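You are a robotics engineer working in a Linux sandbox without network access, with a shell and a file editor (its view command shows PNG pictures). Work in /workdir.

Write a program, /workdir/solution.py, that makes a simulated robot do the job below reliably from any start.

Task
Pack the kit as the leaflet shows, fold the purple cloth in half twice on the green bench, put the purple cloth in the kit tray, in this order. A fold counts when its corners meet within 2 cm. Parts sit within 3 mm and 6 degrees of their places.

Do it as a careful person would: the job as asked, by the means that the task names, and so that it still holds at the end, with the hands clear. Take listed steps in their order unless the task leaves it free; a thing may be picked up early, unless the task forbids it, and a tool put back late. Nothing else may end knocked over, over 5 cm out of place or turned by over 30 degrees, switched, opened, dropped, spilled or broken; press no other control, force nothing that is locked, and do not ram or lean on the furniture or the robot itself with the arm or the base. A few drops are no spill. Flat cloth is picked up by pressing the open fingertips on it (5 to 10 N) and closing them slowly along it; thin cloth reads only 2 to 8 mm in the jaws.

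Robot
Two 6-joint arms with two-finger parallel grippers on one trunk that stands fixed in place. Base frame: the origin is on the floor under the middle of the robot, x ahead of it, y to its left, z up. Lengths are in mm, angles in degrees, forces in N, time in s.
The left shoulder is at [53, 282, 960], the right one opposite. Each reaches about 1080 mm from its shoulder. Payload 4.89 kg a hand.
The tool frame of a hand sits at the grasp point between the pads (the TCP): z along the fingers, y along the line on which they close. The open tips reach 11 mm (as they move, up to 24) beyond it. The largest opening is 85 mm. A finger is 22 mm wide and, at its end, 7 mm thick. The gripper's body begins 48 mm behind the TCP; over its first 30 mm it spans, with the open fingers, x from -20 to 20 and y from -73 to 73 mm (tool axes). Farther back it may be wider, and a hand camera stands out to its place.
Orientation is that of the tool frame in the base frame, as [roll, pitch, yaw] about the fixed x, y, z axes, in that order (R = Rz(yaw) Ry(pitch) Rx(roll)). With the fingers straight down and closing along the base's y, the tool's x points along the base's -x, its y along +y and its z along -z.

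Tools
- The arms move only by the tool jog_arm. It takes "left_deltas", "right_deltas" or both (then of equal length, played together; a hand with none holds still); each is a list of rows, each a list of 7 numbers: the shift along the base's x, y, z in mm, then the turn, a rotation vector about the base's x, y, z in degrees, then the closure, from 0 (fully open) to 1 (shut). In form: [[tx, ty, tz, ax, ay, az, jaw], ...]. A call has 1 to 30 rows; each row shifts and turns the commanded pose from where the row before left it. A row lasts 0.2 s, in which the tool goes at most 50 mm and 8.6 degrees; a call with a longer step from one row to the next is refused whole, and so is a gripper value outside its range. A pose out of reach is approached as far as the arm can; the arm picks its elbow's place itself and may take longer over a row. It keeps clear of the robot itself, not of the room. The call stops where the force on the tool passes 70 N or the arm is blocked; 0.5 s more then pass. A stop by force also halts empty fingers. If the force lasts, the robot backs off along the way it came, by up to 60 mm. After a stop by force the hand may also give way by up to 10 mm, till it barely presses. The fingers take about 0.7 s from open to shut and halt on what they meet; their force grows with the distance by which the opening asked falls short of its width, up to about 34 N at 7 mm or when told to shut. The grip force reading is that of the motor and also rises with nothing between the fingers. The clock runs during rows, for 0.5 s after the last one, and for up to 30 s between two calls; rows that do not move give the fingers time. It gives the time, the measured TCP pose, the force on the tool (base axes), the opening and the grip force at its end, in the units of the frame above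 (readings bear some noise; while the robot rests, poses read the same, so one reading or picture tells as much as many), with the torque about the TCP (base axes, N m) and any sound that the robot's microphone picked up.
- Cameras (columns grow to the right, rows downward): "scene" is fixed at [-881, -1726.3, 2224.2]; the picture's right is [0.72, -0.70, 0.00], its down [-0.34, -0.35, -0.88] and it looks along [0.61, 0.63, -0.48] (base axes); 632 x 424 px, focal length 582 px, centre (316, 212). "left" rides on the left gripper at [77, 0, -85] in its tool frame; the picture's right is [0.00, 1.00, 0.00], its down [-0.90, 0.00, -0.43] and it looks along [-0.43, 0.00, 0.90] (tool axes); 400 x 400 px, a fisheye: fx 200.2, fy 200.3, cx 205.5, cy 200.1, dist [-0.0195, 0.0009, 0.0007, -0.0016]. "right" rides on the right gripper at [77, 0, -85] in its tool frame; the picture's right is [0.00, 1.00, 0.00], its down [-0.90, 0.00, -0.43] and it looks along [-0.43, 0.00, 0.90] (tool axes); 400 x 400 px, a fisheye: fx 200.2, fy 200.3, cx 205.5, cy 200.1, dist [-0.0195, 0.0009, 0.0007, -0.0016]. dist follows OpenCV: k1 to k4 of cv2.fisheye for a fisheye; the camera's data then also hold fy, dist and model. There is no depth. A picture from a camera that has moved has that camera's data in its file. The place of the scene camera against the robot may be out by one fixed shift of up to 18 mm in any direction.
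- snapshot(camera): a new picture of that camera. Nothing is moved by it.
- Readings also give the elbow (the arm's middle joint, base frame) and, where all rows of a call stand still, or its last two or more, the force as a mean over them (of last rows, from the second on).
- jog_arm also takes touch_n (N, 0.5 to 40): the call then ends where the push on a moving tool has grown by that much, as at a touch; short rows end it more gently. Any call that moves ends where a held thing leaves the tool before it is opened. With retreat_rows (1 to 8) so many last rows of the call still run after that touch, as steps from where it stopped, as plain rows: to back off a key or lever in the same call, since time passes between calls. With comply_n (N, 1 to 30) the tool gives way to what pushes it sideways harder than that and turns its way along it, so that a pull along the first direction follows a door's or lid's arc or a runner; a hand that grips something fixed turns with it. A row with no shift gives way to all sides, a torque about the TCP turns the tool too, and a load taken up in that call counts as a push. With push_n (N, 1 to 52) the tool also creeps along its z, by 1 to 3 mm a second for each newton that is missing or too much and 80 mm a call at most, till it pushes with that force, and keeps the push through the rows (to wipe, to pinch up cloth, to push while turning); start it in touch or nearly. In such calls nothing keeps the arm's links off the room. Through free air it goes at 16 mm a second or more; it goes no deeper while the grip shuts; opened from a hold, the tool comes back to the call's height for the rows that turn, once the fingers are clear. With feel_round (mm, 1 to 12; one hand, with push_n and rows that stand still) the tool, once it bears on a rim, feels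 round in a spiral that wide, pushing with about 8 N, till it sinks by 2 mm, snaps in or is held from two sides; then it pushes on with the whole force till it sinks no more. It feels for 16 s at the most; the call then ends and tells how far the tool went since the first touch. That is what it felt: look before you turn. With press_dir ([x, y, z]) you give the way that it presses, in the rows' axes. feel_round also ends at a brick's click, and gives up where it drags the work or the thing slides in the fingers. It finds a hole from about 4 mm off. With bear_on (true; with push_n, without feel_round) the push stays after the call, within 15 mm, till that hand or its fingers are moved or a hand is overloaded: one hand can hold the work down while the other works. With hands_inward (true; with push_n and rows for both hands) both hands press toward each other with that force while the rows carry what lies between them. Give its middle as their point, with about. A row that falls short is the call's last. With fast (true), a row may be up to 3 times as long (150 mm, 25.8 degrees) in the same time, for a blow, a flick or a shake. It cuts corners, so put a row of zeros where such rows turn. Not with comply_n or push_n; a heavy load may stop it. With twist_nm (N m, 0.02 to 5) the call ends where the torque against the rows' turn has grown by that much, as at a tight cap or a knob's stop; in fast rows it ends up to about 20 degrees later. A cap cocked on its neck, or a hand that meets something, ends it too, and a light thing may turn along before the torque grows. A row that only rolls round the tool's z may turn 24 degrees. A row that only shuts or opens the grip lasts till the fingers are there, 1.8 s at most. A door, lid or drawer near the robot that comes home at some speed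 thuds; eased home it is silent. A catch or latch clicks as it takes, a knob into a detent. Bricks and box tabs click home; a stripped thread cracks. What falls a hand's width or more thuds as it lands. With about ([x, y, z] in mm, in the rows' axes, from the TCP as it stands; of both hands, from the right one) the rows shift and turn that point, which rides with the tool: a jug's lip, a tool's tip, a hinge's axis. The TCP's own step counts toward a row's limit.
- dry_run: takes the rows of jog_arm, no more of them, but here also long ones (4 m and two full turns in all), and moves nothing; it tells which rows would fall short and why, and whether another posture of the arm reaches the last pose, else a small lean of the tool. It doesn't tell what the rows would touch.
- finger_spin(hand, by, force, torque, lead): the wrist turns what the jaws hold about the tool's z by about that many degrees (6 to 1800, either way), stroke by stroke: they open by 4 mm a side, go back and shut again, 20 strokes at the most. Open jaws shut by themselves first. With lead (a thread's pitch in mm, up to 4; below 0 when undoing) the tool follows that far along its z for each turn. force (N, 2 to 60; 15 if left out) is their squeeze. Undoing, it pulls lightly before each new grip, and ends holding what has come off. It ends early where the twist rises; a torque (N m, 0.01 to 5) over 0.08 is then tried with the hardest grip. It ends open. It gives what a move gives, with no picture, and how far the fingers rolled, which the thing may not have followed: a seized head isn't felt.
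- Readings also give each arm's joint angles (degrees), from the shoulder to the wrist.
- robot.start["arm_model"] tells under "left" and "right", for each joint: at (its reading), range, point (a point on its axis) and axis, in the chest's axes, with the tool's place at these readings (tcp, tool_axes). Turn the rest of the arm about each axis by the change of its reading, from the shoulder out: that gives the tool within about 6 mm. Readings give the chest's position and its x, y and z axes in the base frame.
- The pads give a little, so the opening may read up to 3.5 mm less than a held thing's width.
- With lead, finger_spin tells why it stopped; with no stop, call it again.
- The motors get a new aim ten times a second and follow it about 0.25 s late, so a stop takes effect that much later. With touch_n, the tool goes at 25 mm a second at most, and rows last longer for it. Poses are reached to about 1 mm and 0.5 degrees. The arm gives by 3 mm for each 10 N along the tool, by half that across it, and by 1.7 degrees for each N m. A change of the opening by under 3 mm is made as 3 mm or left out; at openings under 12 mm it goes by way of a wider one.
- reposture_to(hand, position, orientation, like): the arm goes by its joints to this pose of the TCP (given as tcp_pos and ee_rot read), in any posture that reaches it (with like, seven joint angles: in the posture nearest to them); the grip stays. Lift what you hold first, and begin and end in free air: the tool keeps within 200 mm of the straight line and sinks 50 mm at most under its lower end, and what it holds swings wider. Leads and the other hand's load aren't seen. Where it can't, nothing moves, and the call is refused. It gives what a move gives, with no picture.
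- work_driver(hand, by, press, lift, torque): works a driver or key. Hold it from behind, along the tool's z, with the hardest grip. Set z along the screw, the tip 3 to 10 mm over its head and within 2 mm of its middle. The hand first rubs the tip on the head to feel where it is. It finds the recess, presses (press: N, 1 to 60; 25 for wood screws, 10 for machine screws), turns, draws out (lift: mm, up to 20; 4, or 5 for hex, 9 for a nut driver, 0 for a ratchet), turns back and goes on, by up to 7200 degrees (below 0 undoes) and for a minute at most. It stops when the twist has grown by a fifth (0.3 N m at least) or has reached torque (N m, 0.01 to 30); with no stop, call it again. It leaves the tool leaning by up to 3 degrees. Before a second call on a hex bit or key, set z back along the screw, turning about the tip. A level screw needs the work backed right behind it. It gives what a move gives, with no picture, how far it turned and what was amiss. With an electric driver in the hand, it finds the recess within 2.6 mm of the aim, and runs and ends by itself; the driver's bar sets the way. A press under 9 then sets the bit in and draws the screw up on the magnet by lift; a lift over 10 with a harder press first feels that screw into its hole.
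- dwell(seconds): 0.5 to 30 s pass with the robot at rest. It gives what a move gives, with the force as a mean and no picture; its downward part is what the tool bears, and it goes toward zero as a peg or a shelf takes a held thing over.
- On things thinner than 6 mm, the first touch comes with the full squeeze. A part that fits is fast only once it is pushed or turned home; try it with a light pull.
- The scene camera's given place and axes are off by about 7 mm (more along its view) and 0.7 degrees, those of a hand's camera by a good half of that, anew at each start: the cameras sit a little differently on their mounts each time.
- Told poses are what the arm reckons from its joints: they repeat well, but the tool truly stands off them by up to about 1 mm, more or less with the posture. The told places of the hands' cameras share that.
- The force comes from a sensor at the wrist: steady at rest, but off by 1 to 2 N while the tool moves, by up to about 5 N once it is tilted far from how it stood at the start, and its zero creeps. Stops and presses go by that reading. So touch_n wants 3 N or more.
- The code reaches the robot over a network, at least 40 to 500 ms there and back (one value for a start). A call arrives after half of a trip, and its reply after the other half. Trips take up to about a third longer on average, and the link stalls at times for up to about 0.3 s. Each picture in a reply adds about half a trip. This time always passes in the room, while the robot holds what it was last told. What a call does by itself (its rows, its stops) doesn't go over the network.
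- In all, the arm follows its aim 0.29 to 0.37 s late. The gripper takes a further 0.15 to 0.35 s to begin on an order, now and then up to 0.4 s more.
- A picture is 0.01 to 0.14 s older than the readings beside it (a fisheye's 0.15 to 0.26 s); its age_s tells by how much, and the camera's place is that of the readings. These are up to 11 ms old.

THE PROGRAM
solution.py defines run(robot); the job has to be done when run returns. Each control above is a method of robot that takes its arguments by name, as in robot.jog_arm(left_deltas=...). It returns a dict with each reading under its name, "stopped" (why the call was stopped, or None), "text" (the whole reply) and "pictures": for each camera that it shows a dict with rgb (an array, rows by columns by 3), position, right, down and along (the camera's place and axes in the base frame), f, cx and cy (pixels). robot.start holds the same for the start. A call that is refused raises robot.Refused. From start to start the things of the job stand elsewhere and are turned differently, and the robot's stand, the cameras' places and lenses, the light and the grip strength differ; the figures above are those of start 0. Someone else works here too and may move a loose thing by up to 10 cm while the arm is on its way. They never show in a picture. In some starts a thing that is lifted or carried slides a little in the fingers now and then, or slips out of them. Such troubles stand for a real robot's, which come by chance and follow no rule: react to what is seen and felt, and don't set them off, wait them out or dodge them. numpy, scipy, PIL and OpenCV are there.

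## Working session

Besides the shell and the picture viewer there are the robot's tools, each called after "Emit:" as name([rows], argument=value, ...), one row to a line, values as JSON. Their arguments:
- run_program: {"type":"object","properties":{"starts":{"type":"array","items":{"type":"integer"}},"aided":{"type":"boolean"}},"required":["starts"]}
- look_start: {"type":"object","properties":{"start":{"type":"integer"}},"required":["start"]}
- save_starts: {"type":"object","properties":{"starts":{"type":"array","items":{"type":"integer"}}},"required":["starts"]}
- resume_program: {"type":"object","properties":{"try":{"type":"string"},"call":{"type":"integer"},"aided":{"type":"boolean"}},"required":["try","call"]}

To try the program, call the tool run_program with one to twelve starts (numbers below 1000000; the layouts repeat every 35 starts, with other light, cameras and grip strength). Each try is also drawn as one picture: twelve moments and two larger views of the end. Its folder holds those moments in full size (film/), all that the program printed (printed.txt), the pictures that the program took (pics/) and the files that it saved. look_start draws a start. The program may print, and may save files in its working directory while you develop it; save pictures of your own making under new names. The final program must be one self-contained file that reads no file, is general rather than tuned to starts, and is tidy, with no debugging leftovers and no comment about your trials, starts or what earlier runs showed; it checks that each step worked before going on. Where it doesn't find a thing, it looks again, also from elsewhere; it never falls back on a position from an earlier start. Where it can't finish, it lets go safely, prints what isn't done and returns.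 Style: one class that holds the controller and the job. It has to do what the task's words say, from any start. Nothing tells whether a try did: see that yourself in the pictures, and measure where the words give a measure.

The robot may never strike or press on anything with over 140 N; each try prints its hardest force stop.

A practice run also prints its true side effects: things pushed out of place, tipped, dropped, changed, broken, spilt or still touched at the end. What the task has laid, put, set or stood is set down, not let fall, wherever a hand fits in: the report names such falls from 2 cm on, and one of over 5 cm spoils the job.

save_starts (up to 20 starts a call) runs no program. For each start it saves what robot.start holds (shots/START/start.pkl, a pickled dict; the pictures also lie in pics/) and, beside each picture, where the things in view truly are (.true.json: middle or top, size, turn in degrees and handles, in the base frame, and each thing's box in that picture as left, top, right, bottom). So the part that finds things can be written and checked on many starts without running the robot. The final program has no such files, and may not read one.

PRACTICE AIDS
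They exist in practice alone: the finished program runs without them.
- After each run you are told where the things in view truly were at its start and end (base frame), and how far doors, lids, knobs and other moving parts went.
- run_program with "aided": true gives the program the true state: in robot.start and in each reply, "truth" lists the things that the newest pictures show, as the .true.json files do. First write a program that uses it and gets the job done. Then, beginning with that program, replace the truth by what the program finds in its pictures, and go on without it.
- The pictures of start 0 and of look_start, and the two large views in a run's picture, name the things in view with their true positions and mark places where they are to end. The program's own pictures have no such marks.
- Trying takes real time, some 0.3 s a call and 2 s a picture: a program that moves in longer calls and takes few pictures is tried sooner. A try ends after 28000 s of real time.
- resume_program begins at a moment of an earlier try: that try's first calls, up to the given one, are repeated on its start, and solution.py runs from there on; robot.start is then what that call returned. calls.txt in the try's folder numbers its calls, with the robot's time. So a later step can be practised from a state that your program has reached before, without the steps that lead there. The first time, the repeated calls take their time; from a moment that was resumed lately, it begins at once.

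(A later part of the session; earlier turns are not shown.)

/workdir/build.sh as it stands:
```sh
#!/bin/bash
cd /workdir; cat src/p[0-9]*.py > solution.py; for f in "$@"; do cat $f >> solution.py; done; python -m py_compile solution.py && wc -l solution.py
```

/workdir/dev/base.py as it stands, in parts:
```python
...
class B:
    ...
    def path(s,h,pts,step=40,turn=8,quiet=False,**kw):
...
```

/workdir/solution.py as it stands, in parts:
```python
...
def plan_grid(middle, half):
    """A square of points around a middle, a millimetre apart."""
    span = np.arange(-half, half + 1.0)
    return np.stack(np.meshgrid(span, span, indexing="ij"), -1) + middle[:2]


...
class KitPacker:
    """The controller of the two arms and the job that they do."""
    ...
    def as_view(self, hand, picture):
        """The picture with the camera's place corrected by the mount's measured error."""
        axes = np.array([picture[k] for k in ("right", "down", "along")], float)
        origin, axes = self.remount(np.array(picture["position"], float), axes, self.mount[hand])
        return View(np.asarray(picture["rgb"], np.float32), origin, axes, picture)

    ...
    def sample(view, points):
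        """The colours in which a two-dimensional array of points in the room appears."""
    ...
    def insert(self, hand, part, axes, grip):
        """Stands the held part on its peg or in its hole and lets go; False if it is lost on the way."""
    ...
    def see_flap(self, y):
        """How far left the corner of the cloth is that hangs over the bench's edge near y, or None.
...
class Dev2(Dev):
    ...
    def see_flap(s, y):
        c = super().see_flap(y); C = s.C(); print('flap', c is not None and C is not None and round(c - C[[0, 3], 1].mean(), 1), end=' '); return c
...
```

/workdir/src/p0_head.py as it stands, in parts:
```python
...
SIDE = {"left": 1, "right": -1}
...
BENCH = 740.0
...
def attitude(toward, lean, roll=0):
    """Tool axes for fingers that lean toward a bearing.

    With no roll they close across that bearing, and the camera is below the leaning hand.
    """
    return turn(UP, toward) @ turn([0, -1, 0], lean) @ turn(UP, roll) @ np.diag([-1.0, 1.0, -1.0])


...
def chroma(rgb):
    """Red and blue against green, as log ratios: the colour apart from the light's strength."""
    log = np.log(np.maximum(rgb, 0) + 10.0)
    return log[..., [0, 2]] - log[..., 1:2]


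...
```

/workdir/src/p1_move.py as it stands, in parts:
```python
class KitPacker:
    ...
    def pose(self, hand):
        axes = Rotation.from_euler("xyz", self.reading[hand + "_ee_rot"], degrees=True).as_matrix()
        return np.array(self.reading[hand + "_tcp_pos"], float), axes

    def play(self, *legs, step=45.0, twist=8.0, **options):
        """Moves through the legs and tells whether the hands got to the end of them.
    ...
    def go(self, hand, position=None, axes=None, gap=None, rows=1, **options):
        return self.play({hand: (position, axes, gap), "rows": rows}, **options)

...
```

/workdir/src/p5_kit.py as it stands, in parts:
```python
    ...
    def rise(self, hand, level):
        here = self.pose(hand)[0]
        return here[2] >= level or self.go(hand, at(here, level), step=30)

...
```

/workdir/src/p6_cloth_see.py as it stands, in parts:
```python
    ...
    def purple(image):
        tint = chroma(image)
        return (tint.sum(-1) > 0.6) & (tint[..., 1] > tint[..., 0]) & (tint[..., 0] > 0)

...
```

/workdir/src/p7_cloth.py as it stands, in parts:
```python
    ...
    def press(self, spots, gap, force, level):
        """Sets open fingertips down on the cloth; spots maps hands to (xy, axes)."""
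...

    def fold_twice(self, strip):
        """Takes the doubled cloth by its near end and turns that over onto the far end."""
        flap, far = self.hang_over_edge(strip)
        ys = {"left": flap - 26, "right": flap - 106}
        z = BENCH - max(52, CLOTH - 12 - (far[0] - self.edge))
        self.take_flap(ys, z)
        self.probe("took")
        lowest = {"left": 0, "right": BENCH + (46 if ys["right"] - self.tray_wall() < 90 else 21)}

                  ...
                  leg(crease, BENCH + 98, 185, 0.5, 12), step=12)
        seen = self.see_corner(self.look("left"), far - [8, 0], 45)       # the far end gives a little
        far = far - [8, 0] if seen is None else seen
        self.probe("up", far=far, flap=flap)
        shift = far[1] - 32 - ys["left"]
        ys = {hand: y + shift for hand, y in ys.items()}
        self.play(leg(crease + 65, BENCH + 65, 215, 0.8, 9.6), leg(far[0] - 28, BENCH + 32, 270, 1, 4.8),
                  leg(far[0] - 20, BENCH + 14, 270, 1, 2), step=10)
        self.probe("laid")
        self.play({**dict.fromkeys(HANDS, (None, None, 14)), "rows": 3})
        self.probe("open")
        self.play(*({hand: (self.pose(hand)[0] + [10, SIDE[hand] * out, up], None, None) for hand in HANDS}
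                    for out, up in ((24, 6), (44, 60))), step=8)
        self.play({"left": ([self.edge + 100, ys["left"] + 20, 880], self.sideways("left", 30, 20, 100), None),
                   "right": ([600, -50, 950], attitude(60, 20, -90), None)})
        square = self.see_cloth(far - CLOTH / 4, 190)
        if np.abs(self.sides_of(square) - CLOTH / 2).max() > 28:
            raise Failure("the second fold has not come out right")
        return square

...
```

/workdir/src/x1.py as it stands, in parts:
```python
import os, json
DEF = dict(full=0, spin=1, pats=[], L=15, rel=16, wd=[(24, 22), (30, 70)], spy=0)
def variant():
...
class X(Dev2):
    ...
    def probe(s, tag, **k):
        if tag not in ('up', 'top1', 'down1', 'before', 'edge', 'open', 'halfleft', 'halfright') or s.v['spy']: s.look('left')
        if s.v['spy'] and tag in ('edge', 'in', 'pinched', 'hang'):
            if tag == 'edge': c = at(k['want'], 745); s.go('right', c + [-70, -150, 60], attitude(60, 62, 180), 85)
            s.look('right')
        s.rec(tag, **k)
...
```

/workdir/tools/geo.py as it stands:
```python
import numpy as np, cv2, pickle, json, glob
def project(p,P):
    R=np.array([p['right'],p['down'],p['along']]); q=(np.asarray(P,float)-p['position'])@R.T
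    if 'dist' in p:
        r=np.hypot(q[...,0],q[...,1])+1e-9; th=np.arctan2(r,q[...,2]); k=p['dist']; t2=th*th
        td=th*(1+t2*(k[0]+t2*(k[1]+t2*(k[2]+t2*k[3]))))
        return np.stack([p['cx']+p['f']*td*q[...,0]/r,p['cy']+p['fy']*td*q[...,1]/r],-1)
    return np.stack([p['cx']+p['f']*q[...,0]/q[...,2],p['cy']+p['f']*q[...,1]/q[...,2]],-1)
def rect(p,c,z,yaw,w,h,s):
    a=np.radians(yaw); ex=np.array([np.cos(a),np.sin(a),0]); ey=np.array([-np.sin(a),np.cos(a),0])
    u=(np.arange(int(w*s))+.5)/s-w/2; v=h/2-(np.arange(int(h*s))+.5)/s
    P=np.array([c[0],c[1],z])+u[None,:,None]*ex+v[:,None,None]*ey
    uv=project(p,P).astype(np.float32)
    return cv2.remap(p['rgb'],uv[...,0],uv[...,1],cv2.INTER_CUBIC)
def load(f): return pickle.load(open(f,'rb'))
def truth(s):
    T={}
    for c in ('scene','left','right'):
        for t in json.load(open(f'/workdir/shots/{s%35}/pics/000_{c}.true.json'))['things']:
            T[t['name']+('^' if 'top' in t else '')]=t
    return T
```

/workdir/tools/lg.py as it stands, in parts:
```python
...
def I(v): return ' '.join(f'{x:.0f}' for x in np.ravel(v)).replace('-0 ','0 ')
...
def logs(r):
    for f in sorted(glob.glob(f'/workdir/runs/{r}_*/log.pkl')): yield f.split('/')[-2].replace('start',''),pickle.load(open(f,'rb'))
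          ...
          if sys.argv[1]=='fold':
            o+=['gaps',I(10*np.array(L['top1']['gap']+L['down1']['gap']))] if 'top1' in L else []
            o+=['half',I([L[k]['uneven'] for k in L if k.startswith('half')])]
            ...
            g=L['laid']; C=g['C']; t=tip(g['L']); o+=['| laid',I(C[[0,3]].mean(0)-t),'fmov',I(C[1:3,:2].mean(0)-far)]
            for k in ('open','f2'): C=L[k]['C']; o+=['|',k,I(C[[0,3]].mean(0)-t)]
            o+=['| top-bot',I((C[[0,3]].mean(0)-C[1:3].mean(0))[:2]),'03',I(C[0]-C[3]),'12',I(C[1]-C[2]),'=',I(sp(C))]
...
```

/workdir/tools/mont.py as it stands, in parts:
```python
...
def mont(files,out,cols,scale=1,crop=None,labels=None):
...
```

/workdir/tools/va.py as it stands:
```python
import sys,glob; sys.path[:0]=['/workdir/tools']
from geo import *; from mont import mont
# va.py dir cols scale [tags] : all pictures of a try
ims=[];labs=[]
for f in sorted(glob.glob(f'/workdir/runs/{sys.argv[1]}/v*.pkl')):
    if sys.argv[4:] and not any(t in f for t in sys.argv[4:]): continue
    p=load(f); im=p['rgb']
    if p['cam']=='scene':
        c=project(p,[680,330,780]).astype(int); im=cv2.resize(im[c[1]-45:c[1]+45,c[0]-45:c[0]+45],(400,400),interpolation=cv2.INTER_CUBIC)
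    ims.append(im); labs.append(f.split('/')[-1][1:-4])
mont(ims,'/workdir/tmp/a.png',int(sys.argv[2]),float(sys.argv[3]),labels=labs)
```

View /workdir/tmp/a.png

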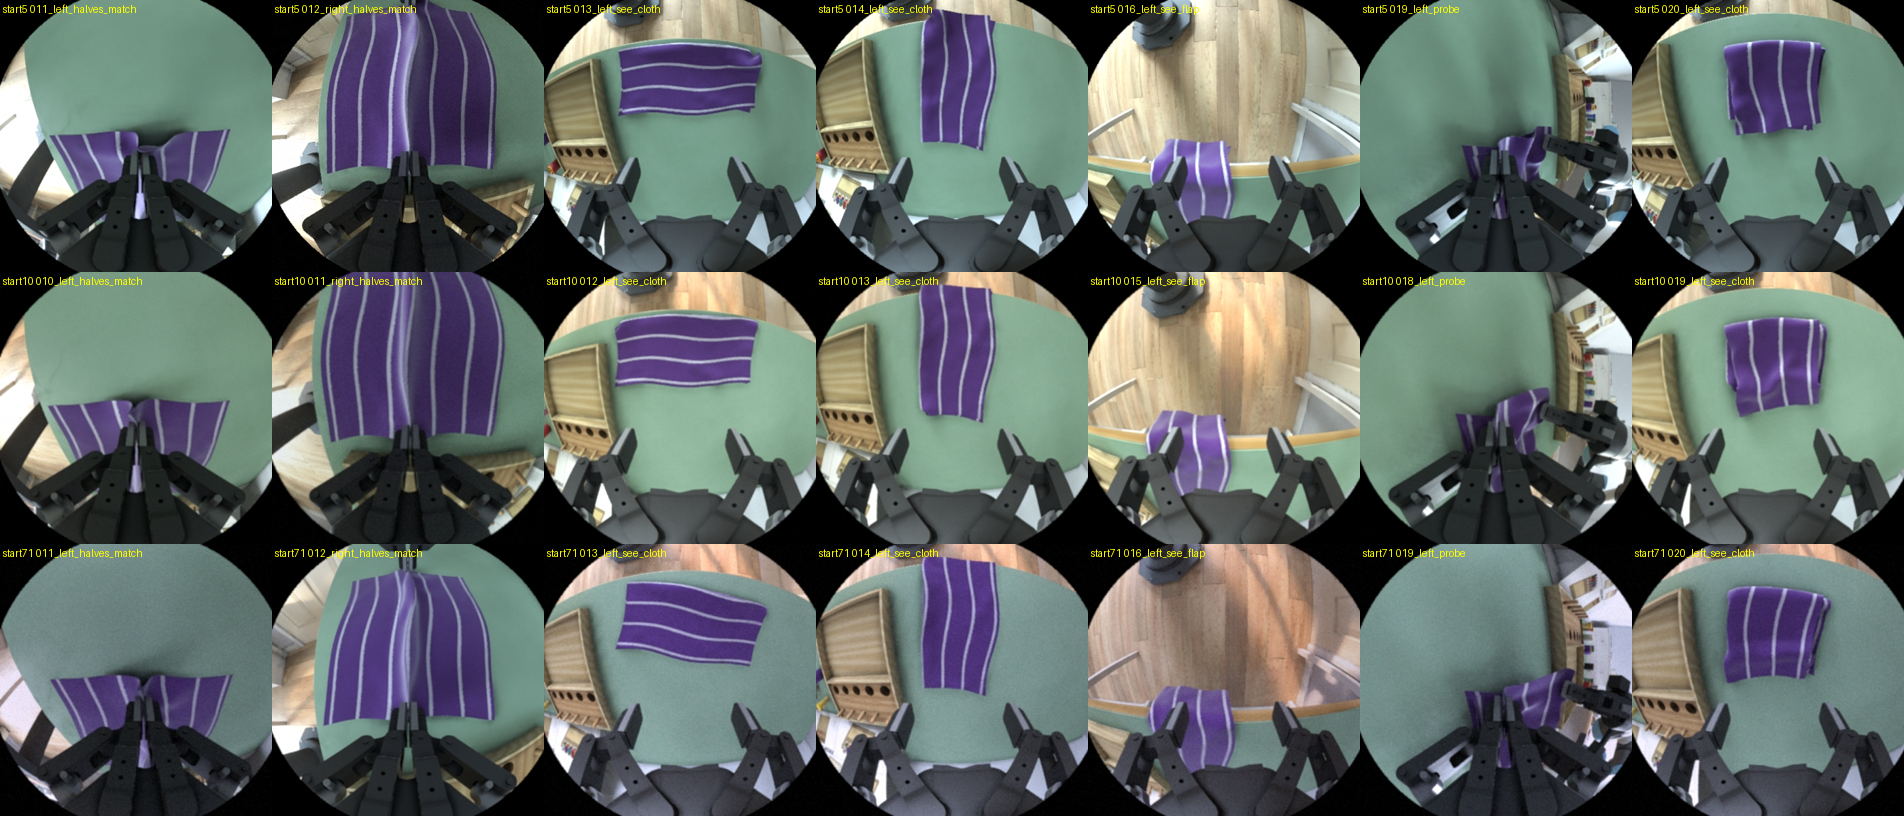

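```bash
cd /workdir && python - <<'E'
p='src/p7_cloth.py'; s=open(p).read()
a=s.index('        self.probe("laid")'); b=s.index('        self.play({"left": ([self.edge + 100, ys["left"] + 20, 880]')
s=s[:a]+'''        self.probe("laid")
        self.draw_out("right")
        self.probe("open")
        self.press({"right": (np.array([far[0] - self.v["px"], ys["left"] - self.v["py"]]), attitude(58, 25, -80))}, 14, 5, BENCH + 12)
        self.probe("pin")
        self.draw_out("left")
        self.rise("right", BENCH + 90)
'''+s[b:]
s=s.replace('''    def fold_twice(self, strip):''','''    def draw_out(self, hand):
        """Opens the fingers a little and draws them out sideways from between the cloth's layers."""
        self.go(hand, gap=14, rows=3)
        self.play(*({hand: (self.pose(hand)[0] + [10, SIDE[hand] * out, up], None, None)}
                    for out, up in ((24, 6), (44, 60))), step=8)

    def fold_twice(self, strip):''')
open(p,'w').write(s)
p='src/x1.py'; s=open(p).read()
s=s.replace("L=15, rel=16, wd=[(24, 22), (30, 70)], spy=0","px=45, py=48, spy=0")
s=s.replace("'edge', 'open', 'halfleft'","'edge', 'halfleft'")
open(p,'w').write(s)
p='tools/lg.py'; s=open(p).read()
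s=s.replace("for k in ('open','f2'):","for k in [k for k in ('open','pin','f2') if k in L]:").replace("o+=['gaps',I(10*np.array(L['top1']['gap']+L['down1']['gap']))] if 'top1' in L else []","pass")
open(p,'w').write(s)
E
./build.sh src/dbg.py src/x1.py
```

```text
1479 solution.py
```

Emit:
run_program(starts=[71,47,5,10,3,53,39,55], aided=true)

```text
start 71: the program ran to its end; ended at 348 s after 153 calls; force stops 0; side effects: none; picture: runs/061_start71/film.png
truly, at the start (base frame, mm): kit tray middle [843.0, 102.0, 769.0], turned -89.0 degrees; short black spool middle [767.0, -217.0, 766.0], turned 97.0 degrees; short red spool middle [715.0, -76.0, 766.0], turned 35.0 degrees; short teal spool middle [851.0, -225.0, 766.0], turned 170.0 degrees; short purple spool middle [852.0, -59.0, 766.0], turned -93.0 degrees; short white spool middle [896.0, -139.0, 766.0], turned 13.0 degrees; yellow bead tube middle [943.0, -86.0, 768.0], turned 76.0 degrees; pink bead tube middle [680.0, -253.0, 768.0], turned -59.0 degrees; blue bead tube middle [693.0, -130.0, 768.0], turned -16.0 degrees; orange bead tube middle [941.0, -188.0, 768.0], turned -2.0 degrees; green bead tube middle [706.0, -196.0, 768.0], turned -98.0 degrees; purple cloth middle [845.0, 407.0, 741.0], its own corners [[691.0, 527.0, 741.0], [721.0, 269.0, 742.0], [984.0, 294.0, 741.0], [955.0, 551.0, 741.0]], 100% lying open; green bench top [925.0, 310.0, 740.0], turned -90.0 degrees; kit tray top [784.0, 101.0, 745.0], turned -89.0 degrees
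truly, at the end (base frame, mm): kit tray middle [843.0, 102.0, 769.0], turned -89.0 degrees; short black spool middle [767.0, -217.0, 766.0], turned 97.0 degrees; short red spool middle [715.0, -76.0, 766.0], turned 35.0 degrees; short teal spool middle [851.0, -225.0, 766.0], turned 170.0 degrees; short purple spool middle [852.0, -59.0, 766.0], turned -93.0 degrees; short white spool middle [896.0, -139.0, 766.0], turned 13.0 degrees; yellow bead tube middle [943.0, -86.0, 768.0], turned 76.0 degrees; pink bead tube middle [680.0, -253.0, 768.0], turned -59.0 degrees; blue bead tube middle [693.0, -130.0, 768.0], turned -16.0 degrees; orange bead tube middle [941.0, -188.0, 768.0], turned -2.0 degrees; green bead tube middle [706.0, -196.0, 768.0], turned -98.0 degrees; purple cloth middle [785.0, 112.0, 750.0], its own corners [[719.0, 170.0, 746.0], [724.0, 159.0, 747.0], [725.0, 159.0, 748.0], [726.0, 161.0, 748.0]], 26% lying open; green bench top [925.0, 310.0, 740.0], turned -90.0 degrees; kit tray top [784.0, 101.0, 745.0], turned -89.0 degrees; class kit leaflet middle [1103.0, -50.0, 873.0], turned -90.0 degrees
#103 REACH f2 9 f3 13

start 47: the program ran to its end; ended at 311 s after 152 calls; force stops 0; side effects: none; picture: runs/061_start47/film.png
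truly, at the start (base frame, mm): kit tray middle [835.0, 112.0, 769.0], turned -92.0 degrees; short black spool middle [750.0, -233.0, 766.0], turned 18.0 degrees; short red spool middle [928.0, -169.0, 766.0], turned -122.0 degrees; short teal spool middle [708.0, -45.0, 766.0], turned 86.0 degrees; short purple spool middle [872.0, -255.0, 766.0], turned -27.0 degrees; short white spool middle [798.0, -87.0, 766.0], turned -110.0 degrees; yellow bead tube middle [697.0, -111.0, 768.0], turned -39.0 degrees; pink bead tube middle [820.0, -145.0, 768.0], turned -135.0 degrees; blue bead tube middle [691.0, -239.0, 768.0], turned 149.0 degrees; orange bead tube middle [956.0, -106.0, 768.0], turned -80.0 degrees; green bead tube middle [748.0, -137.0, 768.0], turned 0.0 degrees; purple cloth middle [848.0, 364.0, 741.0], its own corners [[701.0, 492.0, 741.0], [717.0, 233.0, 741.0], [981.0, 244.0, 741.0], [965.0, 502.0, 741.0]], 100% lying open; green bench top [925.0, 310.0, 740.0], turned -90.0 degrees; kit tray top [776.0, 114.0, 745.0], turned -92.0 degrees
truly, at the end (base frame, mm): kit tray middle [835.0, 112.0, 769.0], turned -92.0 degrees; short black spool middle [750.0, -233.0, 766.0], turned 18.0 degrees; short red spool middle [928.0, -169.0, 766.0], turned -122.0 degrees; short teal spool middle [708.0, -45.0, 766.0], turned 86.0 degrees; short purple spool middle [872.0, -255.0, 766.0], turned -27.0 degrees; short white spool middle [798.0, -87.0, 766.0], turned -110.0 degrees; yellow bead tube middle [697.0, -111.0, 768.0], turned -39.0 degrees; pink bead tube middle [820.0, -145.0, 768.0], turned -135.0 degrees; blue bead tube middle [691.0, -239.0, 768.0], turned 149.0 degrees; orange bead tube middle [956.0, -106.0, 768.0], turned -80.0 degrees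; green bead tube middle [748.0, -137.0, 768.0], turned 0.0 degrees; purple cloth middle [776.0, 120.0, 749.0], its own corners [[713.0, 176.0, 746.0], [718.0, 167.0, 747.0], [715.0, 174.0, 747.0], [714.0, 172.0, 748.0]], 26% lying open; green bench top [925.0, 310.0, 740.0], turned -90.0 degrees; kit tray top [776.0, 114.0, 745.0], turned -92.0 degrees; class kit leaflet middle [1103.0, -38.0, 873.0], turned -90.0 degrees
#102 REACH f2 9 f3 10

start 5: the program ran to its end; ended at 297 s after 156 calls; force stops 0; side effects: none; picture: runs/061_start5/film.png
truly, at the start (base frame, mm): kit tray middle [769.0, 120.0, 769.0], turned -88.0 degrees; short black spool middle [808.0, -188.0, 766.0], turned 63.0 degrees; short red spool middle [881.0, -42.0, 766.0], turned 159.0 degrees; short teal spool middle [700.0, -291.0, 766.0], turned -154.0 degrees; short purple spool middle [782.0, -41.0, 766.0], turned 101.0 degrees; short white spool middle [712.0, -53.0, 766.0], turned 93.0 degrees; yellow bead tube middle [780.0, -110.0, 768.0], turned -165.0 degrees; pink bead tube middle [661.0, -132.0, 768.0], turned 7.0 degrees; blue bead tube middle [732.0, -184.0, 768.0], turned 63.0 degrees; orange bead tube middle [772.0, -270.0, 768.0], turned 158.0 degrees; green bead tube middle [659.0, -43.0, 768.0], turned -127.0 degrees; purple cloth middle [780.0, 447.0, 741.0], its own corners [[643.0, 586.0, 741.0], [641.0, 326.0, 741.0], [904.0, 317.0, 741.0], [907.0, 576.0, 741.0]], 100% lying open; green bench top [875.0, 310.0, 740.0], turned -90.0 degrees; kit tray top [711.0, 117.0, 745.0], turned -88.0 degrees
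truly, at the end (base frame, mm): kit tray middle [769.0, 120.0, 769.0], turned -88.0 degrees; short black spool middle [808.0, -188.0, 766.0], turned 63.0 degrees; short red spool middle [881.0, -42.0, 766.0], turned 159.0 degrees; short teal spool middle [700.0, -291.0, 766.0], turned -154.0 degrees; short purple spool middle [782.0, -41.0, 766.0], turned 101.0 degrees; short white spool middle [712.0, -53.0, 766.0], turned 93.0 degrees; yellow bead tube middle [780.0, -110.0, 768.0], turned -165.0 degrees; pink bead tube middle [661.0, -132.0, 768.0], turned 7.0 degrees; blue bead tube middle [732.0, -184.0, 768.0], turned 63.0 degrees; orange bead tube middle [772.0, -270.0, 768.0], turned 158.0 degrees; green bead tube middle [659.0, -43.0, 768.0], turned -127.0 degrees; purple cloth middle [711.0, 127.0, 749.0], its own corners [[642.0, 181.0, 746.0], [647.0, 175.0, 747.0], [649.0, 181.0, 748.0], [646.0, 176.0, 749.0]], 27% lying open; green bench top [875.0, 310.0, 740.0], turned -90.0 degrees; kit tray top [711.0, 117.0, 745.0], turned -88.0 degrees; class kit leaflet middle [1044.0, -46.0, 873.0], turned -90.0 degrees
#105 REACH f2 10 f3 8

start 10: the program ran to its end; ended at 276 s after 150 calls; force stops 0; side effects: none; picture: runs/061_start10/film.png
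truly, at the start (base frame, mm): kit tray middle [791.0, 38.0, 769.0], turned -93.0 degrees; short black spool middle [895.0, -338.0, 766.0], turned 108.0 degrees; short red spool middle [867.0, -175.0, 766.0], turned 143.0 degrees; short teal spool middle [695.0, -344.0, 766.0], turned 77.0 degrees; short purple spool middle [648.0, -268.0, 766.0], turned 132.0 degrees; short white spool middle [841.0, -240.0, 766.0], turned 33.0 degrees; yellow bead tube middle [751.0, -342.0, 768.0], turned 59.0 degrees; pink bead tube middle [799.0, -136.0, 768.0], turned 101.0 degrees; blue bead tube middle [728.0, -138.0, 768.0], turned -158.0 degrees; orange bead tube middle [622.0, -151.0, 768.0], turned 170.0 degrees; green bead tube middle [780.0, -206.0, 768.0], turned 111.0 degrees; purple cloth middle [824.0, 363.0, 741.0], its own corners [[697.0, 511.0, 741.0], [677.0, 252.0, 741.0], [939.0, 225.0, 741.0], [960.0, 484.0, 741.0]], 100% lying open; green bench top [875.0, 260.0, 740.0], turned -90.0 degrees; kit tray top [732.0, 41.0, 745.0], turned -93.0 degrees
truly, at the end (base frame, mm): kit tray middle [791.0, 38.0, 769.0], turned -93.0 degrees; short black spool middle [895.0, -338.0, 766.0], turned 108.0 degrees; short red spool middle [867.0, -175.0, 766.0], turned 143.0 degrees; short teal spool middle [695.0, -344.0, 766.0], turned 77.0 degrees; short purple spool middle [648.0, -268.0, 766.0], turned 132.0 degrees; short white spool middle [841.0, -240.0, 766.0], turned 33.0 degrees; yellow bead tube middle [751.0, -342.0, 768.0], turned 59.0 degrees; pink bead tube middle [799.0, -136.0, 768.0], turned 101.0 degrees; blue bead tube middle [728.0, -138.0, 768.0], turned -158.0 degrees; orange bead tube middle [622.0, -151.0, 768.0], turned 170.0 degrees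; green bead tube middle [780.0, -206.0, 768.0], turned 111.0 degrees; purple cloth middle [735.0, 47.0, 750.0], its own corners [[680.0, 113.0, 746.0], [687.0, 102.0, 747.0], [675.0, 110.0, 747.0], [669.0, 100.0, 746.0]], 27% lying open; green bench top [875.0, 260.0, 740.0], turned -90.0 degrees; kit tray top [732.0, 41.0, 745.0], turned -93.0 degrees; class kit leaflet middle [1053.0, -100.0, 873.0], turned -90.0 degrees
f2 15 f3 18

start 3: the program ran to its end; ended at 282 s after 158 calls; force stops 0; side effects: none; picture: runs/061_start3/film.png
truly, at the start (base frame, mm): kit tray middle [780.0, 107.0, 769.0], turned -92.0 degrees; short black spool middle [815.0, -190.0, 766.0], turned 113.0 degrees; short red spool middle [784.0, -66.0, 766.0], turned 127.0 degrees; short teal spool middle [698.0, -227.0, 766.0], turned -17.0 degrees; short purple spool middle [847.0, -83.0, 766.0], turned 129.0 degrees; short white spool middle [766.0, -130.0, 766.0], turned -72.0 degrees; yellow bead tube middle [904.0, -166.0, 768.0], turned 63.0 degrees; pink bead tube middle [843.0, -263.0, 768.0], turned -50.0 degrees; blue bead tube middle [669.0, -52.0, 768.0], turned 122.0 degrees; orange bead tube middle [636.0, -245.0, 768.0], turned -24.0 degrees; green bead tube middle [847.0, -136.0, 768.0], turned 96.0 degrees; purple cloth middle [833.0, 392.0, 741.0], its own corners [[661.0, 483.0, 741.0], [736.0, 234.0, 741.0], [990.0, 305.0, 741.0], [916.0, 553.0, 741.0]], 100% lying open; green bench top [875.0, 310.0, 740.0], turned -90.0 degrees; kit tray top [721.0, 109.0, 745.0], turned -92.0 degrees
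truly, at the end (base frame, mm): kit tray middle [780.0, 107.0, 769.0], turned -92.0 degrees; short black spool middle [815.0, -190.0, 766.0], turned 113.0 degrees; short red spool middle [784.0, -66.0, 766.0], turned 127.0 degrees; short teal spool middle [698.0, -227.0, 766.0], turned -17.0 degrees; short purple spool middle [847.0, -83.0, 766.0], turned 129.0 degrees; short white spool middle [766.0, -130.0, 766.0], turned -72.0 degrees; yellow bead tube middle [904.0, -166.0, 768.0], turned 63.0 degrees; pink bead tube middle [843.0, -263.0, 768.0], turned -50.0 degrees; blue bead tube middle [669.0, -52.0, 768.0], turned 122.0 degrees; orange bead tube middle [636.0, -245.0, 768.0], turned -24.0 degrees; green bead tube middle [847.0, -136.0, 768.0], turned 96.0 degrees; purple cloth middle [723.0, 118.0, 749.0], its own corners [[658.0, 174.0, 746.0], [662.0, 168.0, 747.0], [663.0, 177.0, 748.0], [661.0, 167.0, 749.0]], 26% lying open; green bench top [875.0, 310.0, 740.0], turned -90.0 degrees; kit tray top [721.0, 109.0, 745.0], turned -92.0 degrees; class kit leaflet middle [1053.0, -50.0, 873.0], turned -90.0 degrees
#106 REACH f2 9 f3 10

start 53: the program ran to its end; ended at 346 s after 159 calls; force stops 0; side effects: none; picture: runs/061_start53/film.png
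truly, at the start (base frame, mm): kit tray middle [831.0, 72.0, 769.0], turned -92.0 degrees; short black spool middle [753.0, -153.0, 766.0], turned 83.0 degrees; short red spool middle [824.0, -260.0, 766.0], turned -49.0 degrees; short teal spool middle [967.0, -129.0, 766.0], turned -103.0 degrees; short purple spool middle [758.0, -330.0, 766.0], turned 88.0 degrees; short white spool middle [887.0, -107.0, 766.0], turned 129.0 degrees; yellow bead tube middle [826.0, -86.0, 768.0], turned 55.0 degrees; pink bead tube middle [806.0, -182.0, 768.0], turned 30.0 degrees; blue bead tube middle [906.0, -215.0, 768.0], turned 3.0 degrees; orange bead tube middle [713.0, -207.0, 768.0], turned -128.0 degrees; green bead tube middle [737.0, -90.0, 768.0], turned 14.0 degrees; purple cloth middle [872.0, 364.0, 741.0], its own corners [[756.0, 520.0, 741.0], [717.0, 264.0, 741.0], [976.0, 219.0, 741.0], [1016.0, 474.0, 741.0]], 100% lying open; green bench top [925.0, 260.0, 740.0], turned -90.0 degrees; kit tray top [772.0, 74.0, 745.0], turned -92.0 degrees
truly, at the end (base frame, mm): kit tray middle [831.0, 72.0, 769.0], turned -92.0 degrees; short black spool middle [753.0, -153.0, 766.0], turned 83.0 degrees; short red spool middle [824.0, -260.0, 766.0], turned -49.0 degrees; short teal spool middle [967.0, -129.0, 766.0], turned -103.0 degrees; short purple spool middle [758.0, -330.0, 766.0], turned 88.0 degrees; short white spool middle [887.0, -107.0, 766.0], turned 129.0 degrees; yellow bead tube middle [826.0, -86.0, 768.0], turned 55.0 degrees; pink bead tube middle [806.0, -182.0, 768.0], turned 30.0 degrees; blue bead tube middle [906.0, -215.0, 768.0], turned 3.0 degrees; orange bead tube middle [713.0, -207.0, 768.0], turned -128.0 degrees; green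 bead tube middle [737.0, -90.0, 768.0], turned 14.0 degrees; purple cloth middle [773.0, 81.0, 750.0], its own corners [[711.0, 140.0, 746.0], [714.0, 131.0, 747.0], [712.0, 139.0, 748.0], [709.0, 131.0, 748.0]], 27% lying open; green bench top [925.0, 260.0, 740.0], turned -90.0 degrees; kit tray top [772.0, 74.0, 745.0], turned -92.0 degrees; class kit leaflet middle [1103.0, -100.0, 873.0], turned -90.0 degrees
#108 REACH f2 9 f3 10

start 39: the program ran to its end; ended at 299 s after 156 calls; force stops 0; side effects: none; picture: runs/061_start39/film.png
truly, at the start (base frame, mm): kit tray middle [783.0, 128.0, 769.0], turned -90.0 degrees; short black spool middle [699.0, -196.0, 766.0], turned 9.0 degrees; short red spool middle [711.0, -77.0, 766.0], turned 36.0 degrees; short teal spool middle [878.0, -116.0, 766.0], turned -152.0 degrees; short purple spool middle [820.0, -82.0, 766.0], turned 84.0 degrees; short white spool middle [697.0, -271.0, 766.0], turned -112.0 degrees; yellow bead tube middle [752.0, -218.0, 768.0], turned 126.0 degrees; pink bead tube middle [793.0, -282.0, 768.0], turned -140.0 degrees; blue bead tube middle [877.0, -241.0, 768.0], turned 27.0 degrees; orange bead tube middle [875.0, -181.0, 768.0], turned -158.0 degrees; green bead tube middle [753.0, -130.0, 768.0], turned 169.0 degrees; purple cloth middle [797.0, 443.0, 741.0], its own corners [[644.0, 565.0, 741.0], [672.0, 306.0, 741.0], [935.0, 328.0, 741.0], [908.0, 585.0, 741.0]], 100% lying open; green bench top [875.0, 310.0, 740.0], turned -90.0 degrees; kit tray top [724.0, 128.0, 745.0], turned -90.0 degrees
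truly, at the end (base frame, mm): kit tray middle [783.0, 128.0, 769.0], turned -90.0 degrees; short black spool middle [699.0, -196.0, 766.0], turned 9.0 degrees; short red spool middle [711.0, -77.0, 766.0], turned 36.0 degrees; short teal spool middle [878.0, -116.0, 766.0], turned -152.0 degrees; short purple spool middle [820.0, -82.0, 766.0], turned 84.0 degrees; short white spool middle [697.0, -271.0, 766.0], turned -112.0 degrees; yellow bead tube middle [752.0, -218.0, 768.0], turned 126.0 degrees; pink bead tube middle [793.0, -282.0, 768.0], turned -140.0 degrees; blue bead tube middle [877.0, -241.0, 768.0], turned 27.0 degrees; orange bead tube middle [875.0, -181.0, 768.0], turned -158.0 degrees; green bead tube middle [753.0, -130.0, 768.0], turned 169.0 degrees; purple cloth middle [725.0, 138.0, 750.0], its own corners [[656.0, 193.0, 746.0], [662.0, 183.0, 747.0], [665.0, 196.0, 748.0], [659.0, 186.0, 748.0]], 27% lying open; green bench top [875.0, 310.0, 740.0], turned -90.0 degrees; kit tray top [724.0, 128.0, 745.0], turned -90.0 degrees; class kit leaflet middle [1047.0, -68.0, 873.0], turned -92.0 degrees
#104 REACH f2 10 f3 13

start 55: the program ran to its end; ended at 141 s after 83 calls; force stops 0; side effects: none; picture: runs/061_start55/film.png
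truly, at the start (base frame, mm): kit tray middle [825.0, 70.0, 769.0], turned -91.0 degrees; short black spool middle [710.0, -315.0, 766.0], turned 35.0 degrees; short red spool middle [814.0, -112.0, 766.0], turned -44.0 degrees; short teal spool middle [678.0, -157.0, 766.0], turned -165.0 degrees; short purple spool middle [779.0, -211.0, 766.0], turned -49.0 degrees; short white spool middle [872.0, -230.0, 766.0], turned -119.0 degrees; yellow bead tube middle [887.0, -120.0, 768.0], turned -57.0 degrees; pink bead tube middle [744.0, -129.0, 768.0], turned -166.0 degrees; blue bead tube middle [943.0, -235.0, 768.0], turned 140.0 degrees; orange bead tube middle [767.0, -354.0, 768.0], turned 151.0 degrees; green bead tube middle [953.0, -111.0, 768.0], turned 50.0 degrees; purple cloth middle [847.0, 385.0, 741.0], its own corners [[736.0, 545.0, 741.0], [689.0, 289.0, 741.0], [947.0, 236.0, 741.0], [995.0, 491.0, 741.0]], 100% lying open; green bench top [925.0, 260.0, 740.0], turned -90.0 degrees; kit tray top [766.0, 71.0, 745.0], turned -91.0 degrees
truly, at the end (base frame, mm): kit tray middle [825.0, 70.0, 769.0], turned -91.0 degrees; short black spool middle [710.0, -315.0, 766.0], turned 35.0 degrees; short red spool middle [814.0, -112.0, 766.0], turned -44.0 degrees; short teal spool middle [678.0, -157.0, 766.0], turned -165.0 degrees; short purple spool middle [779.0, -211.0, 766.0], turned -49.0 degrees; short white spool middle [872.0, -230.0, 766.0], turned -119.0 degrees; yellow bead tube middle [887.0, -120.0, 768.0], turned -57.0 degrees; pink bead tube middle [744.0, -129.0, 768.0], turned -166.0 degrees; blue bead tube middle [943.0, -235.0, 768.0], turned 140.0 degrees; orange bead tube middle [767.0, -354.0, 768.0], turned 151.0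 degrees; green bead tube middle [953.0, -111.0, 768.0], turned 50.0 degrees; purple cloth middle [710.0, 336.0, 729.0], its own corners [[841.0, 398.0, 741.0], [835.0, 395.0, 743.0], [641.0, 396.0, 667.0], [642.0, 396.0, 671.0]], 40% lying open; green bench top [925.0, 260.0, 740.0], turned -90.0 degrees; kit tray top [766.0, 71.0, 745.0], turned -91.0 degrees
ice
    flap, far = self.hang_over_edge(strip)
                ~~~~~~~~~~~~~~~~~~~^^^^^^^
  File "solution.py", line 1132, in hang_over_edge
    raise Failure("the cloth does not hang over the bench's edge as it should")
<run_path>.Failure: the cloth does not hang over the bench's edge as it should
```

```bash
cd /workdir && python tools/lg.py fold 061 | cut -c1-260; python tools/lg.py carry 061
```

```text
061_10 {} half -3 -2 f1 2 -3 | 6 -10 | flap err 2 | took -27 24 -16 | up -6 15 36 ferr 4 2 | laid 16 25 26 fmov 0 0 | open 16 25 26 | pin 16 25 26 | f2 17 43 -11 | top-bot 1 11 03 0 2 1 12 10 4 0 = 15
061_3 {} half -2 -0 f1 0 -5 | 4 -7 | flap err 1 | took -20 19 -12 | up -5 12 27 ferr 3 2 | laid 11 19 20 fmov 0 0 | open 11 19 20 | pin 11 19 20 | f2 17 32 -10 | top-bot 1 -2 03 0 -1 1 12 8 3 -1 = 9
061_39 {} half -2 0 f1 1 -6 | 4 -8 | flap err -0 | took -19 17 -16 | up -2 8 29 ferr 2 3 | laid 16 17 18 fmov 0 -0 | open 16 17 18 | pin 16 17 18 | f2 22 28 -10 | top-bot 4 -2 03 -1 2 1 12 9 3 -1 = 10
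061_47 {} half -1 1 f1 1 -7 | 1 -8 | flap err -0 | took -21 19 -15 | up -4 10 29 ferr 5 2 | laid 13 19 20 fmov 0 -0 | open 13 19 20 | pin 13 19 20 | f2 20 29 -12 | top-bot 4 -2 03 1 -2 0 12 8 2 -1 = 9
061_5 {} half -1 -2 f1 2 -6 | 4 -6 | flap err 4 | took -19 17 -16 | up -2 10 28 ferr 3 3 | laid 15 18 18 fmov -1 1 | open 15 20 19 | pin 14 20 19 | f2 20 30 -11 | top-bot 4 -5 03 2 -1 0 12 7 3 -1 = 10
061_53 {} half -1 0 f1 1 -5 | 4 -7 | flap err -1 | took -21 20 -15 | up -4 12 31 ferr 3 2 | laid 15 20 21 fmov 0 0 | open 15 21 21 | pin 15 21 22 | f2 22 30 -12 | top-bot 4 -1 03 1 1 1 12 8 3 -1 = 9
061_10 {} f2 15 D[5 1 -9 4] T[4 -6 -1 3] z[2 0 0 1] | edg 17 at 9 -2 -6 est -11 -2 | pin 18 at -10 26 5 gap 2.6 | dow 17 | f3 18 D[2 3 -9 5] T[11 -6 -4 -1] z[0 0 1 1] | len 82 top 23 uv -83 -61 54 68
061_3 {} f2 9 D[-1 4 -4 0] T[-1 -1 3 -1] z[3 0 1 2] | edg 9 at 7 -2 -8 est -8 -2 | pin 10 at -12 24 5 gap 2.9 | dow 10 | f3 10 D[-3 4 -3 2] T[3 0 2 -5] z[3 0 1 2] | len 82 top 25 uv -85 -66 58 72
061_39 {} f2 10 D[1 4 -5 0] T[-1 0 4 -3] z[3 0 1 2] | edg 14 at 6 -1 -8 est -9 -3 | pin 15 at -13 27 6 gap 2.9 | dow 15 | f3 13 D[-1 6 -5 1] T[4 0 4 -8] z[2 0 1 2] | len 83 top 25 uv -88 -66 52 72
061_47 {} f2 9 D[1 3 -5 1] T[-3 0 4 -1] z[1 0 1 1] | edg 11 at 2 -8 -9 est -3 7 | pin 13 at -16 15 4 gap 2.9 | dow 14 | f3 10 D[1 4 -6 1] T[1 -2 2 -1] z[2 0 1 1] | len 80 top 26 uv -84 -68 60 68
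061_5 {} f2 10 D[0 4 -3 -0] T[-4 2 5 -2] z[2 0 1 2] | edg 11 at 5 -4 -7 est -8 -2 | pin 12 at -13 27 6 gap 2.7 | dow 13 | f3 8 D[-1 5 -3 -1] T[2 0 2 -4] z[3 0 1 2] | len 83 top 19 uv -86 -66 52 69
061_53 {} f2 9 D[2 3 -5 1] T[-2 0 4 -2] z[1 0 1 0] | edg 11 at 7 -4 -11 est -8 1 | pin 11 at -13 21 5 gap 2.8 | dow 11 | f3 10 D[-1 4 -5 2] T[5 -3 2 -3] z[2 0 1 2] | len 82 top 26 uv -89 -63 58 71
061_55 {}
061_71 {} f2 9 D[0 4 -5 1] T[-2 0 2 -0] z[3 0 1 2] | edg 10 at 5 -3 -4 est -7 -2 | pin 9 at -13 24 6 gap 3.1 | dow 9 | f3 13 D[-3 8 -2 -3] T[-1 -3 2 2] z[2 0 1 2] | len 79 top 26 uv -84 -64 49 67Traceback (most recent call last):
  File "/workdir/tools/lg.py", line 21, in <module>
    C=L['flap']['C']; o+=['| flap err',I(L['flap']['seen']-C[3,1])]
                                         ~~~~~~~~~~~~~~~~~^~~~~~~
TypeError: unsupported operand type(s) for -: 'NoneType' and 'float'
```

```bash
cd /workdir; sed -n 96,110p runs/061_start71/calls.txt; python - <<'E'
import pickle,numpy as np
L=pickle.load(open('/workdir/runs/061_start71/log.pkl','rb'))
for k in L:
    if k!='v': print(k,L[k]['call'],end='; ')
print()
for k in ('laid','open','pin'):
    p,A=L[k]['R']; print(k,(p+24*A[:,2]).round(),A.round(2).tolist())
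print(L['up']['far'])
E
python tools/va.py 061_start55 4 1 hang flap; ls runs/061_start55/*.pkl | tail -4
```

```text
96 225.4 s jog_arm
97 226.8 s dwell
98 227.1 s snapshot
99 228.9 s jog_arm
100 232.3 s jog_arm
101 233.6 s dwell
102 234.0 s snapshot
103 235.9 s jog_arm
104 239.0 s jog_arm
105 242.1 s jog_arm
106 245.1 s jog_arm
107 246.4 s dwell
108 246.8 s snapshot
109 248.8 s jog_arm
110 252.2 s jog_arm
flat 45; halfleft 53; halfright 55; top1 56; down1 57; f1 64; flap 84; took 92; up 95; laid 98; open 102; pin 108; f2 116; edge 137; pinched 142; down 148; f3 153; 
laid [820. 290. 785.] [[-0.9, 0.21, 0.39], [0.42, 0.65, 0.63], [-0.12, 0.73, -0.67]]
open [829. 246. 846.] [[-0.9, 0.21, 0.39], [0.42, 0.65, 0.63], [-0.12, 0.73, -0.67]]
pin [801. 307. 747.] [[-0.92, 0.31, 0.25], [0.39, 0.83, 0.4], [-0.08, 0.47, -0.88]]
[838.24546202 399.13811991]
runs/061_start55/v012_left_see_cloth.pkl
runs/061_start55/v013_left_see_cloth.pkl
runs/061_start55/v014_left_hang_over_edge.pkl
runs/061_start55/v015_left_see_flap.pkl
```

View /workdir/tmp/a.png

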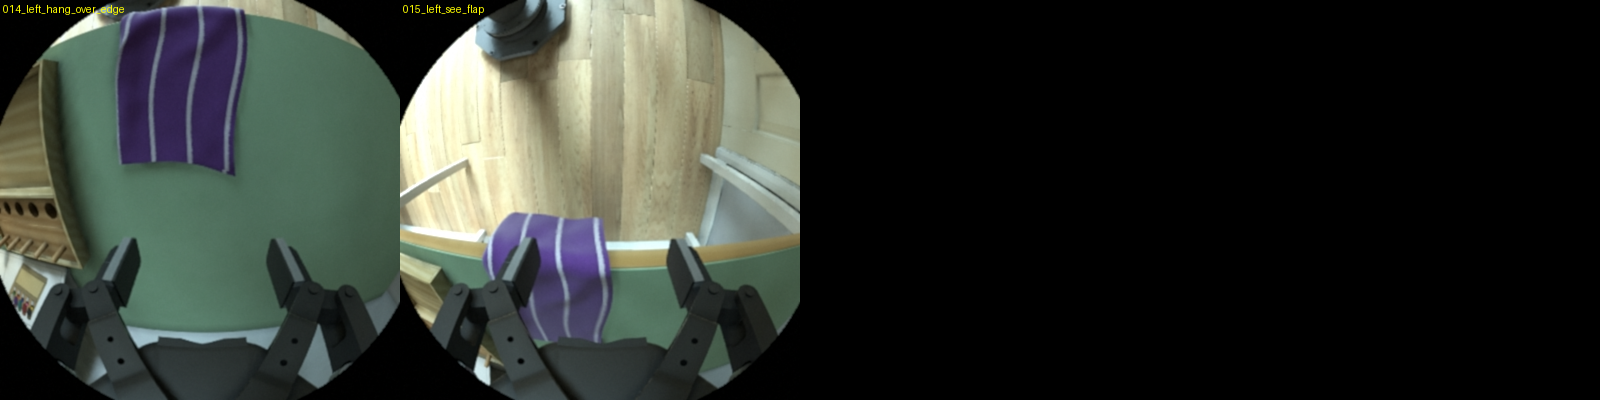

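```bash
cd /workdir && cat tmp/t6.py | head -40; ls runs/*/v*see_flap.pkl | wc -l; ls runs/*/v*see_flap.pkl | cut -d/ -f2 | cut -c1-3 | sort | uniq -c | tr '\n' ' '
```

```text
import sys,glob,pickle; sys.path[:0]=['/workdir/tools','/workdir']
from geo import *; from mont import mont
from lg import *
import solution as S
for r in sys.argv[1:]:
  for n,L in logs(r):
    if 'flap' not in L: continue
    f=glob.glob(f'/workdir/runs/{n[:4]}start{n[4:]}/v*see_flap.pkl')[0]; p=pickle.load(open(f,'rb'))
    k=S.KitPacker.__new__(S.KitPacker); k.mount={'left':p['mount']}; v=k.as_view('left',p); k.edge=L['flap']['E']; C=L['flap']['C']
    k.look_from=lambda *a:v; y=k.see_flap(v.origin[1]); print(n,y and round(y-C[3,1],1),end=' | ')
102
      8 050       6 051      12 052      12 053      10 054      12 056      11 057      12 058      11 060       8 061 
```

```bash
cd /workdir && cat > tmp/t7.py <<'E'
import sys,glob,pickle; sys.path[:0]=['/workdir/tools','/workdir']
from geo import *; from mont import mont
from lg import *
import solution as S
from scipy import ndimage
def cases():
  for r in ('054','056','057','058','060','061','062','063','064'):
    for n,L in logs(r):
      if 'flap' not in L: continue
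      f=glob.glob(f'/workdir/runs/{n[:4]}start{n[4:]}/v*see_flap.pkl')[0]; p=pickle.load(open(f,'rb'))
      k=S.KitPacker.__new__(S.KitPacker); k.mount={'left':p['mount']}; v=k.as_view('left',p); k.edge=L['flap']['E']; C=L['flap']['C']
      yield n,k,v,C,L
if __name__=='__main__':
  ims=[];labs=[]
  for n,k,v,C,L in cases():
    k.look_from=lambda *a:v; y=k.see_flap(v.origin[1]); e=y and round(y-C[3,1],1)
    pts=np.insert(S.plan_grid(np.array([v.origin[1],S.BENCH-85]),50),0,k.edge-3,-1)
    im=np.clip(k.sample(v,pts),0,255).astype(np.uint8).transpose(1,0,2)[::-1,::-1]; ims.append(np.ascontiguousarray(im)); labs.append(f'{n} {e}')
  mont(ims[-60:],'/workdir/tmp/a.png',12,1.4,labels=labs[-60:])
E
python tmp/t7.py
```

```text
(no output)
```

View /workdir/tmp/a.png

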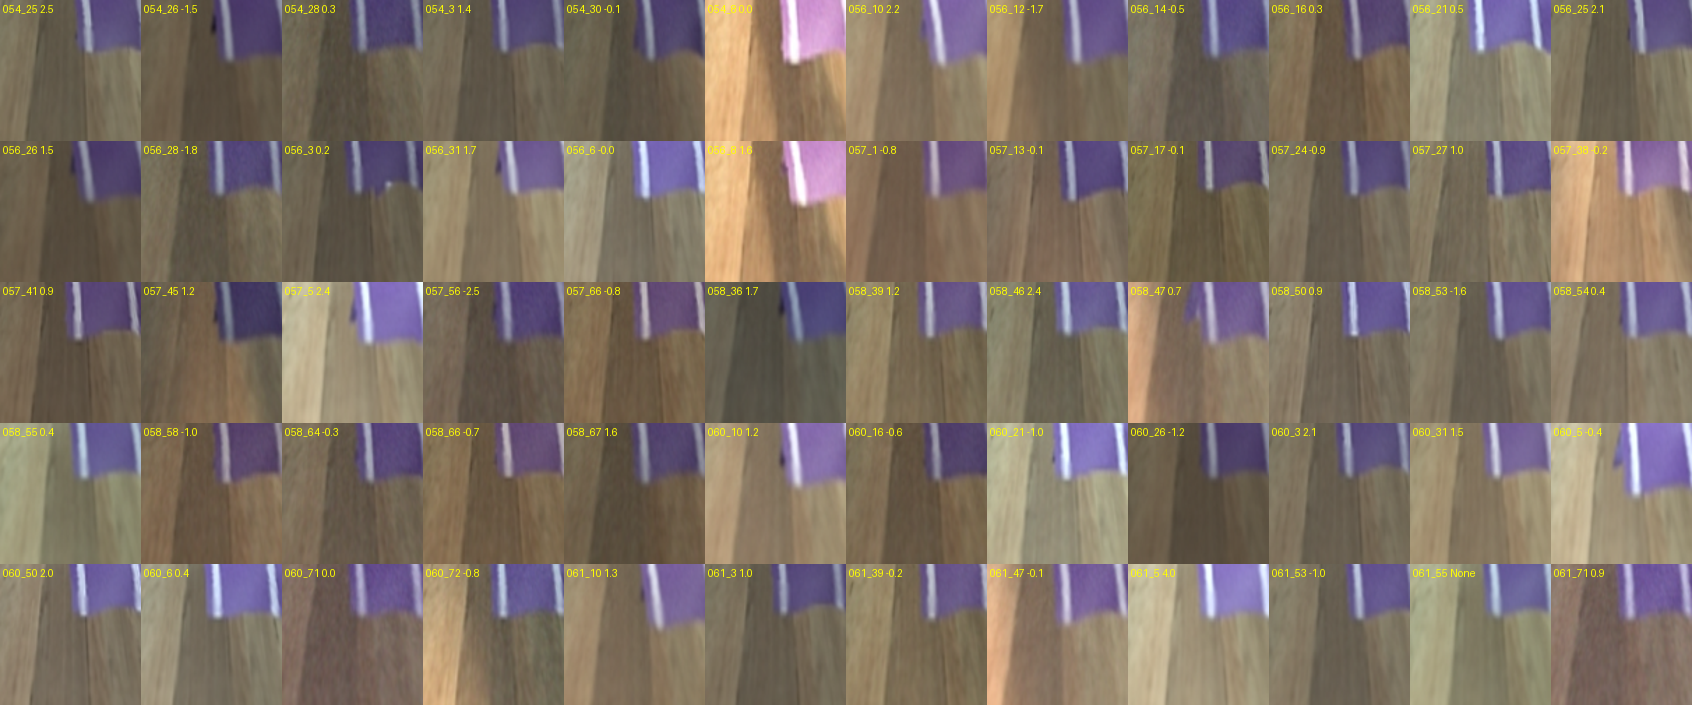

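```bash
cd /workdir && cat > tmp/t8.py <<'E'
import sys; sys.path[:0]=['/workdir/tmp']
from t7 import *
out=[]
for n,k,v,C,L in cases():
    pts=np.insert(S.plan_grid(np.array([v.origin[1],S.BENCH-85]),50),0,k.edge-3,-1)
    im=k.sample(v,pts); c=im[3:22,75:98].reshape(-1,3); c=np.median(c,0); fl=np.median(im[:,:30].reshape(-1,3),0)
    t=S.chroma(c); tf=S.chroma(im[:,:30]).reshape(-1,2)
    out.append((t.sum(),n,c.round(),t.round(2),fl.round(),k.purple(im).sum(),np.percentile(tf[:,1],99).round(2)))
for o in sorted(out,key=lambda o:o[0])[:12]: print(*o[1:])
print(max(o[-1] for o in out), min(o[3][1] for o in out), min(o[3][1]-o[-1] for o in out))
E
python tmp/t8.py
```

```text
061_55 [109. 103. 156.] [0.05 0.39] [137. 132. 106.] 16 -0.18
060_3 [ 92.  83. 125.] [0.09 0.37] [113. 102.  84.] 134 -0.14
061_5 [145. 132. 200.] [0.09 0.39] [163. 151. 124.] 116 -0.17
058_46 [103.  94. 145.] [0.09 0.4 ] [118. 110.  89.] 119 -0.15
057_17 [ 87.  73. 106.] [0.15 0.34] [107.  94.  70.] 85 -0.23
054_3 [ 83.  74. 114.] [0.1  0.39] [105.  94.  77.] 125 -0.14
061_3 [ 89.  79. 123.] [0.11 0.4 ] [111.  99.  81.] 119 -0.14
056_3 [ 78.  69. 107.] [0.11 0.4 ] [98. 88. 72.] 287 -0.14
054_30 [ 78.  68. 106.] [0.12 0.39] [99. 86. 70.] 220 -0.14
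060_31 [119. 102. 153.] [0.14 0.38] [150. 131. 104.] 165 -0.18
058_55 [100.  91. 145.] [0.09 0.43] [131. 126. 101.] 86 -0.19
057_38 [145. 116. 163.] [0.2  0.32] [182. 146. 111.] 423 -0.22
-0.05 0.28 0.49
```

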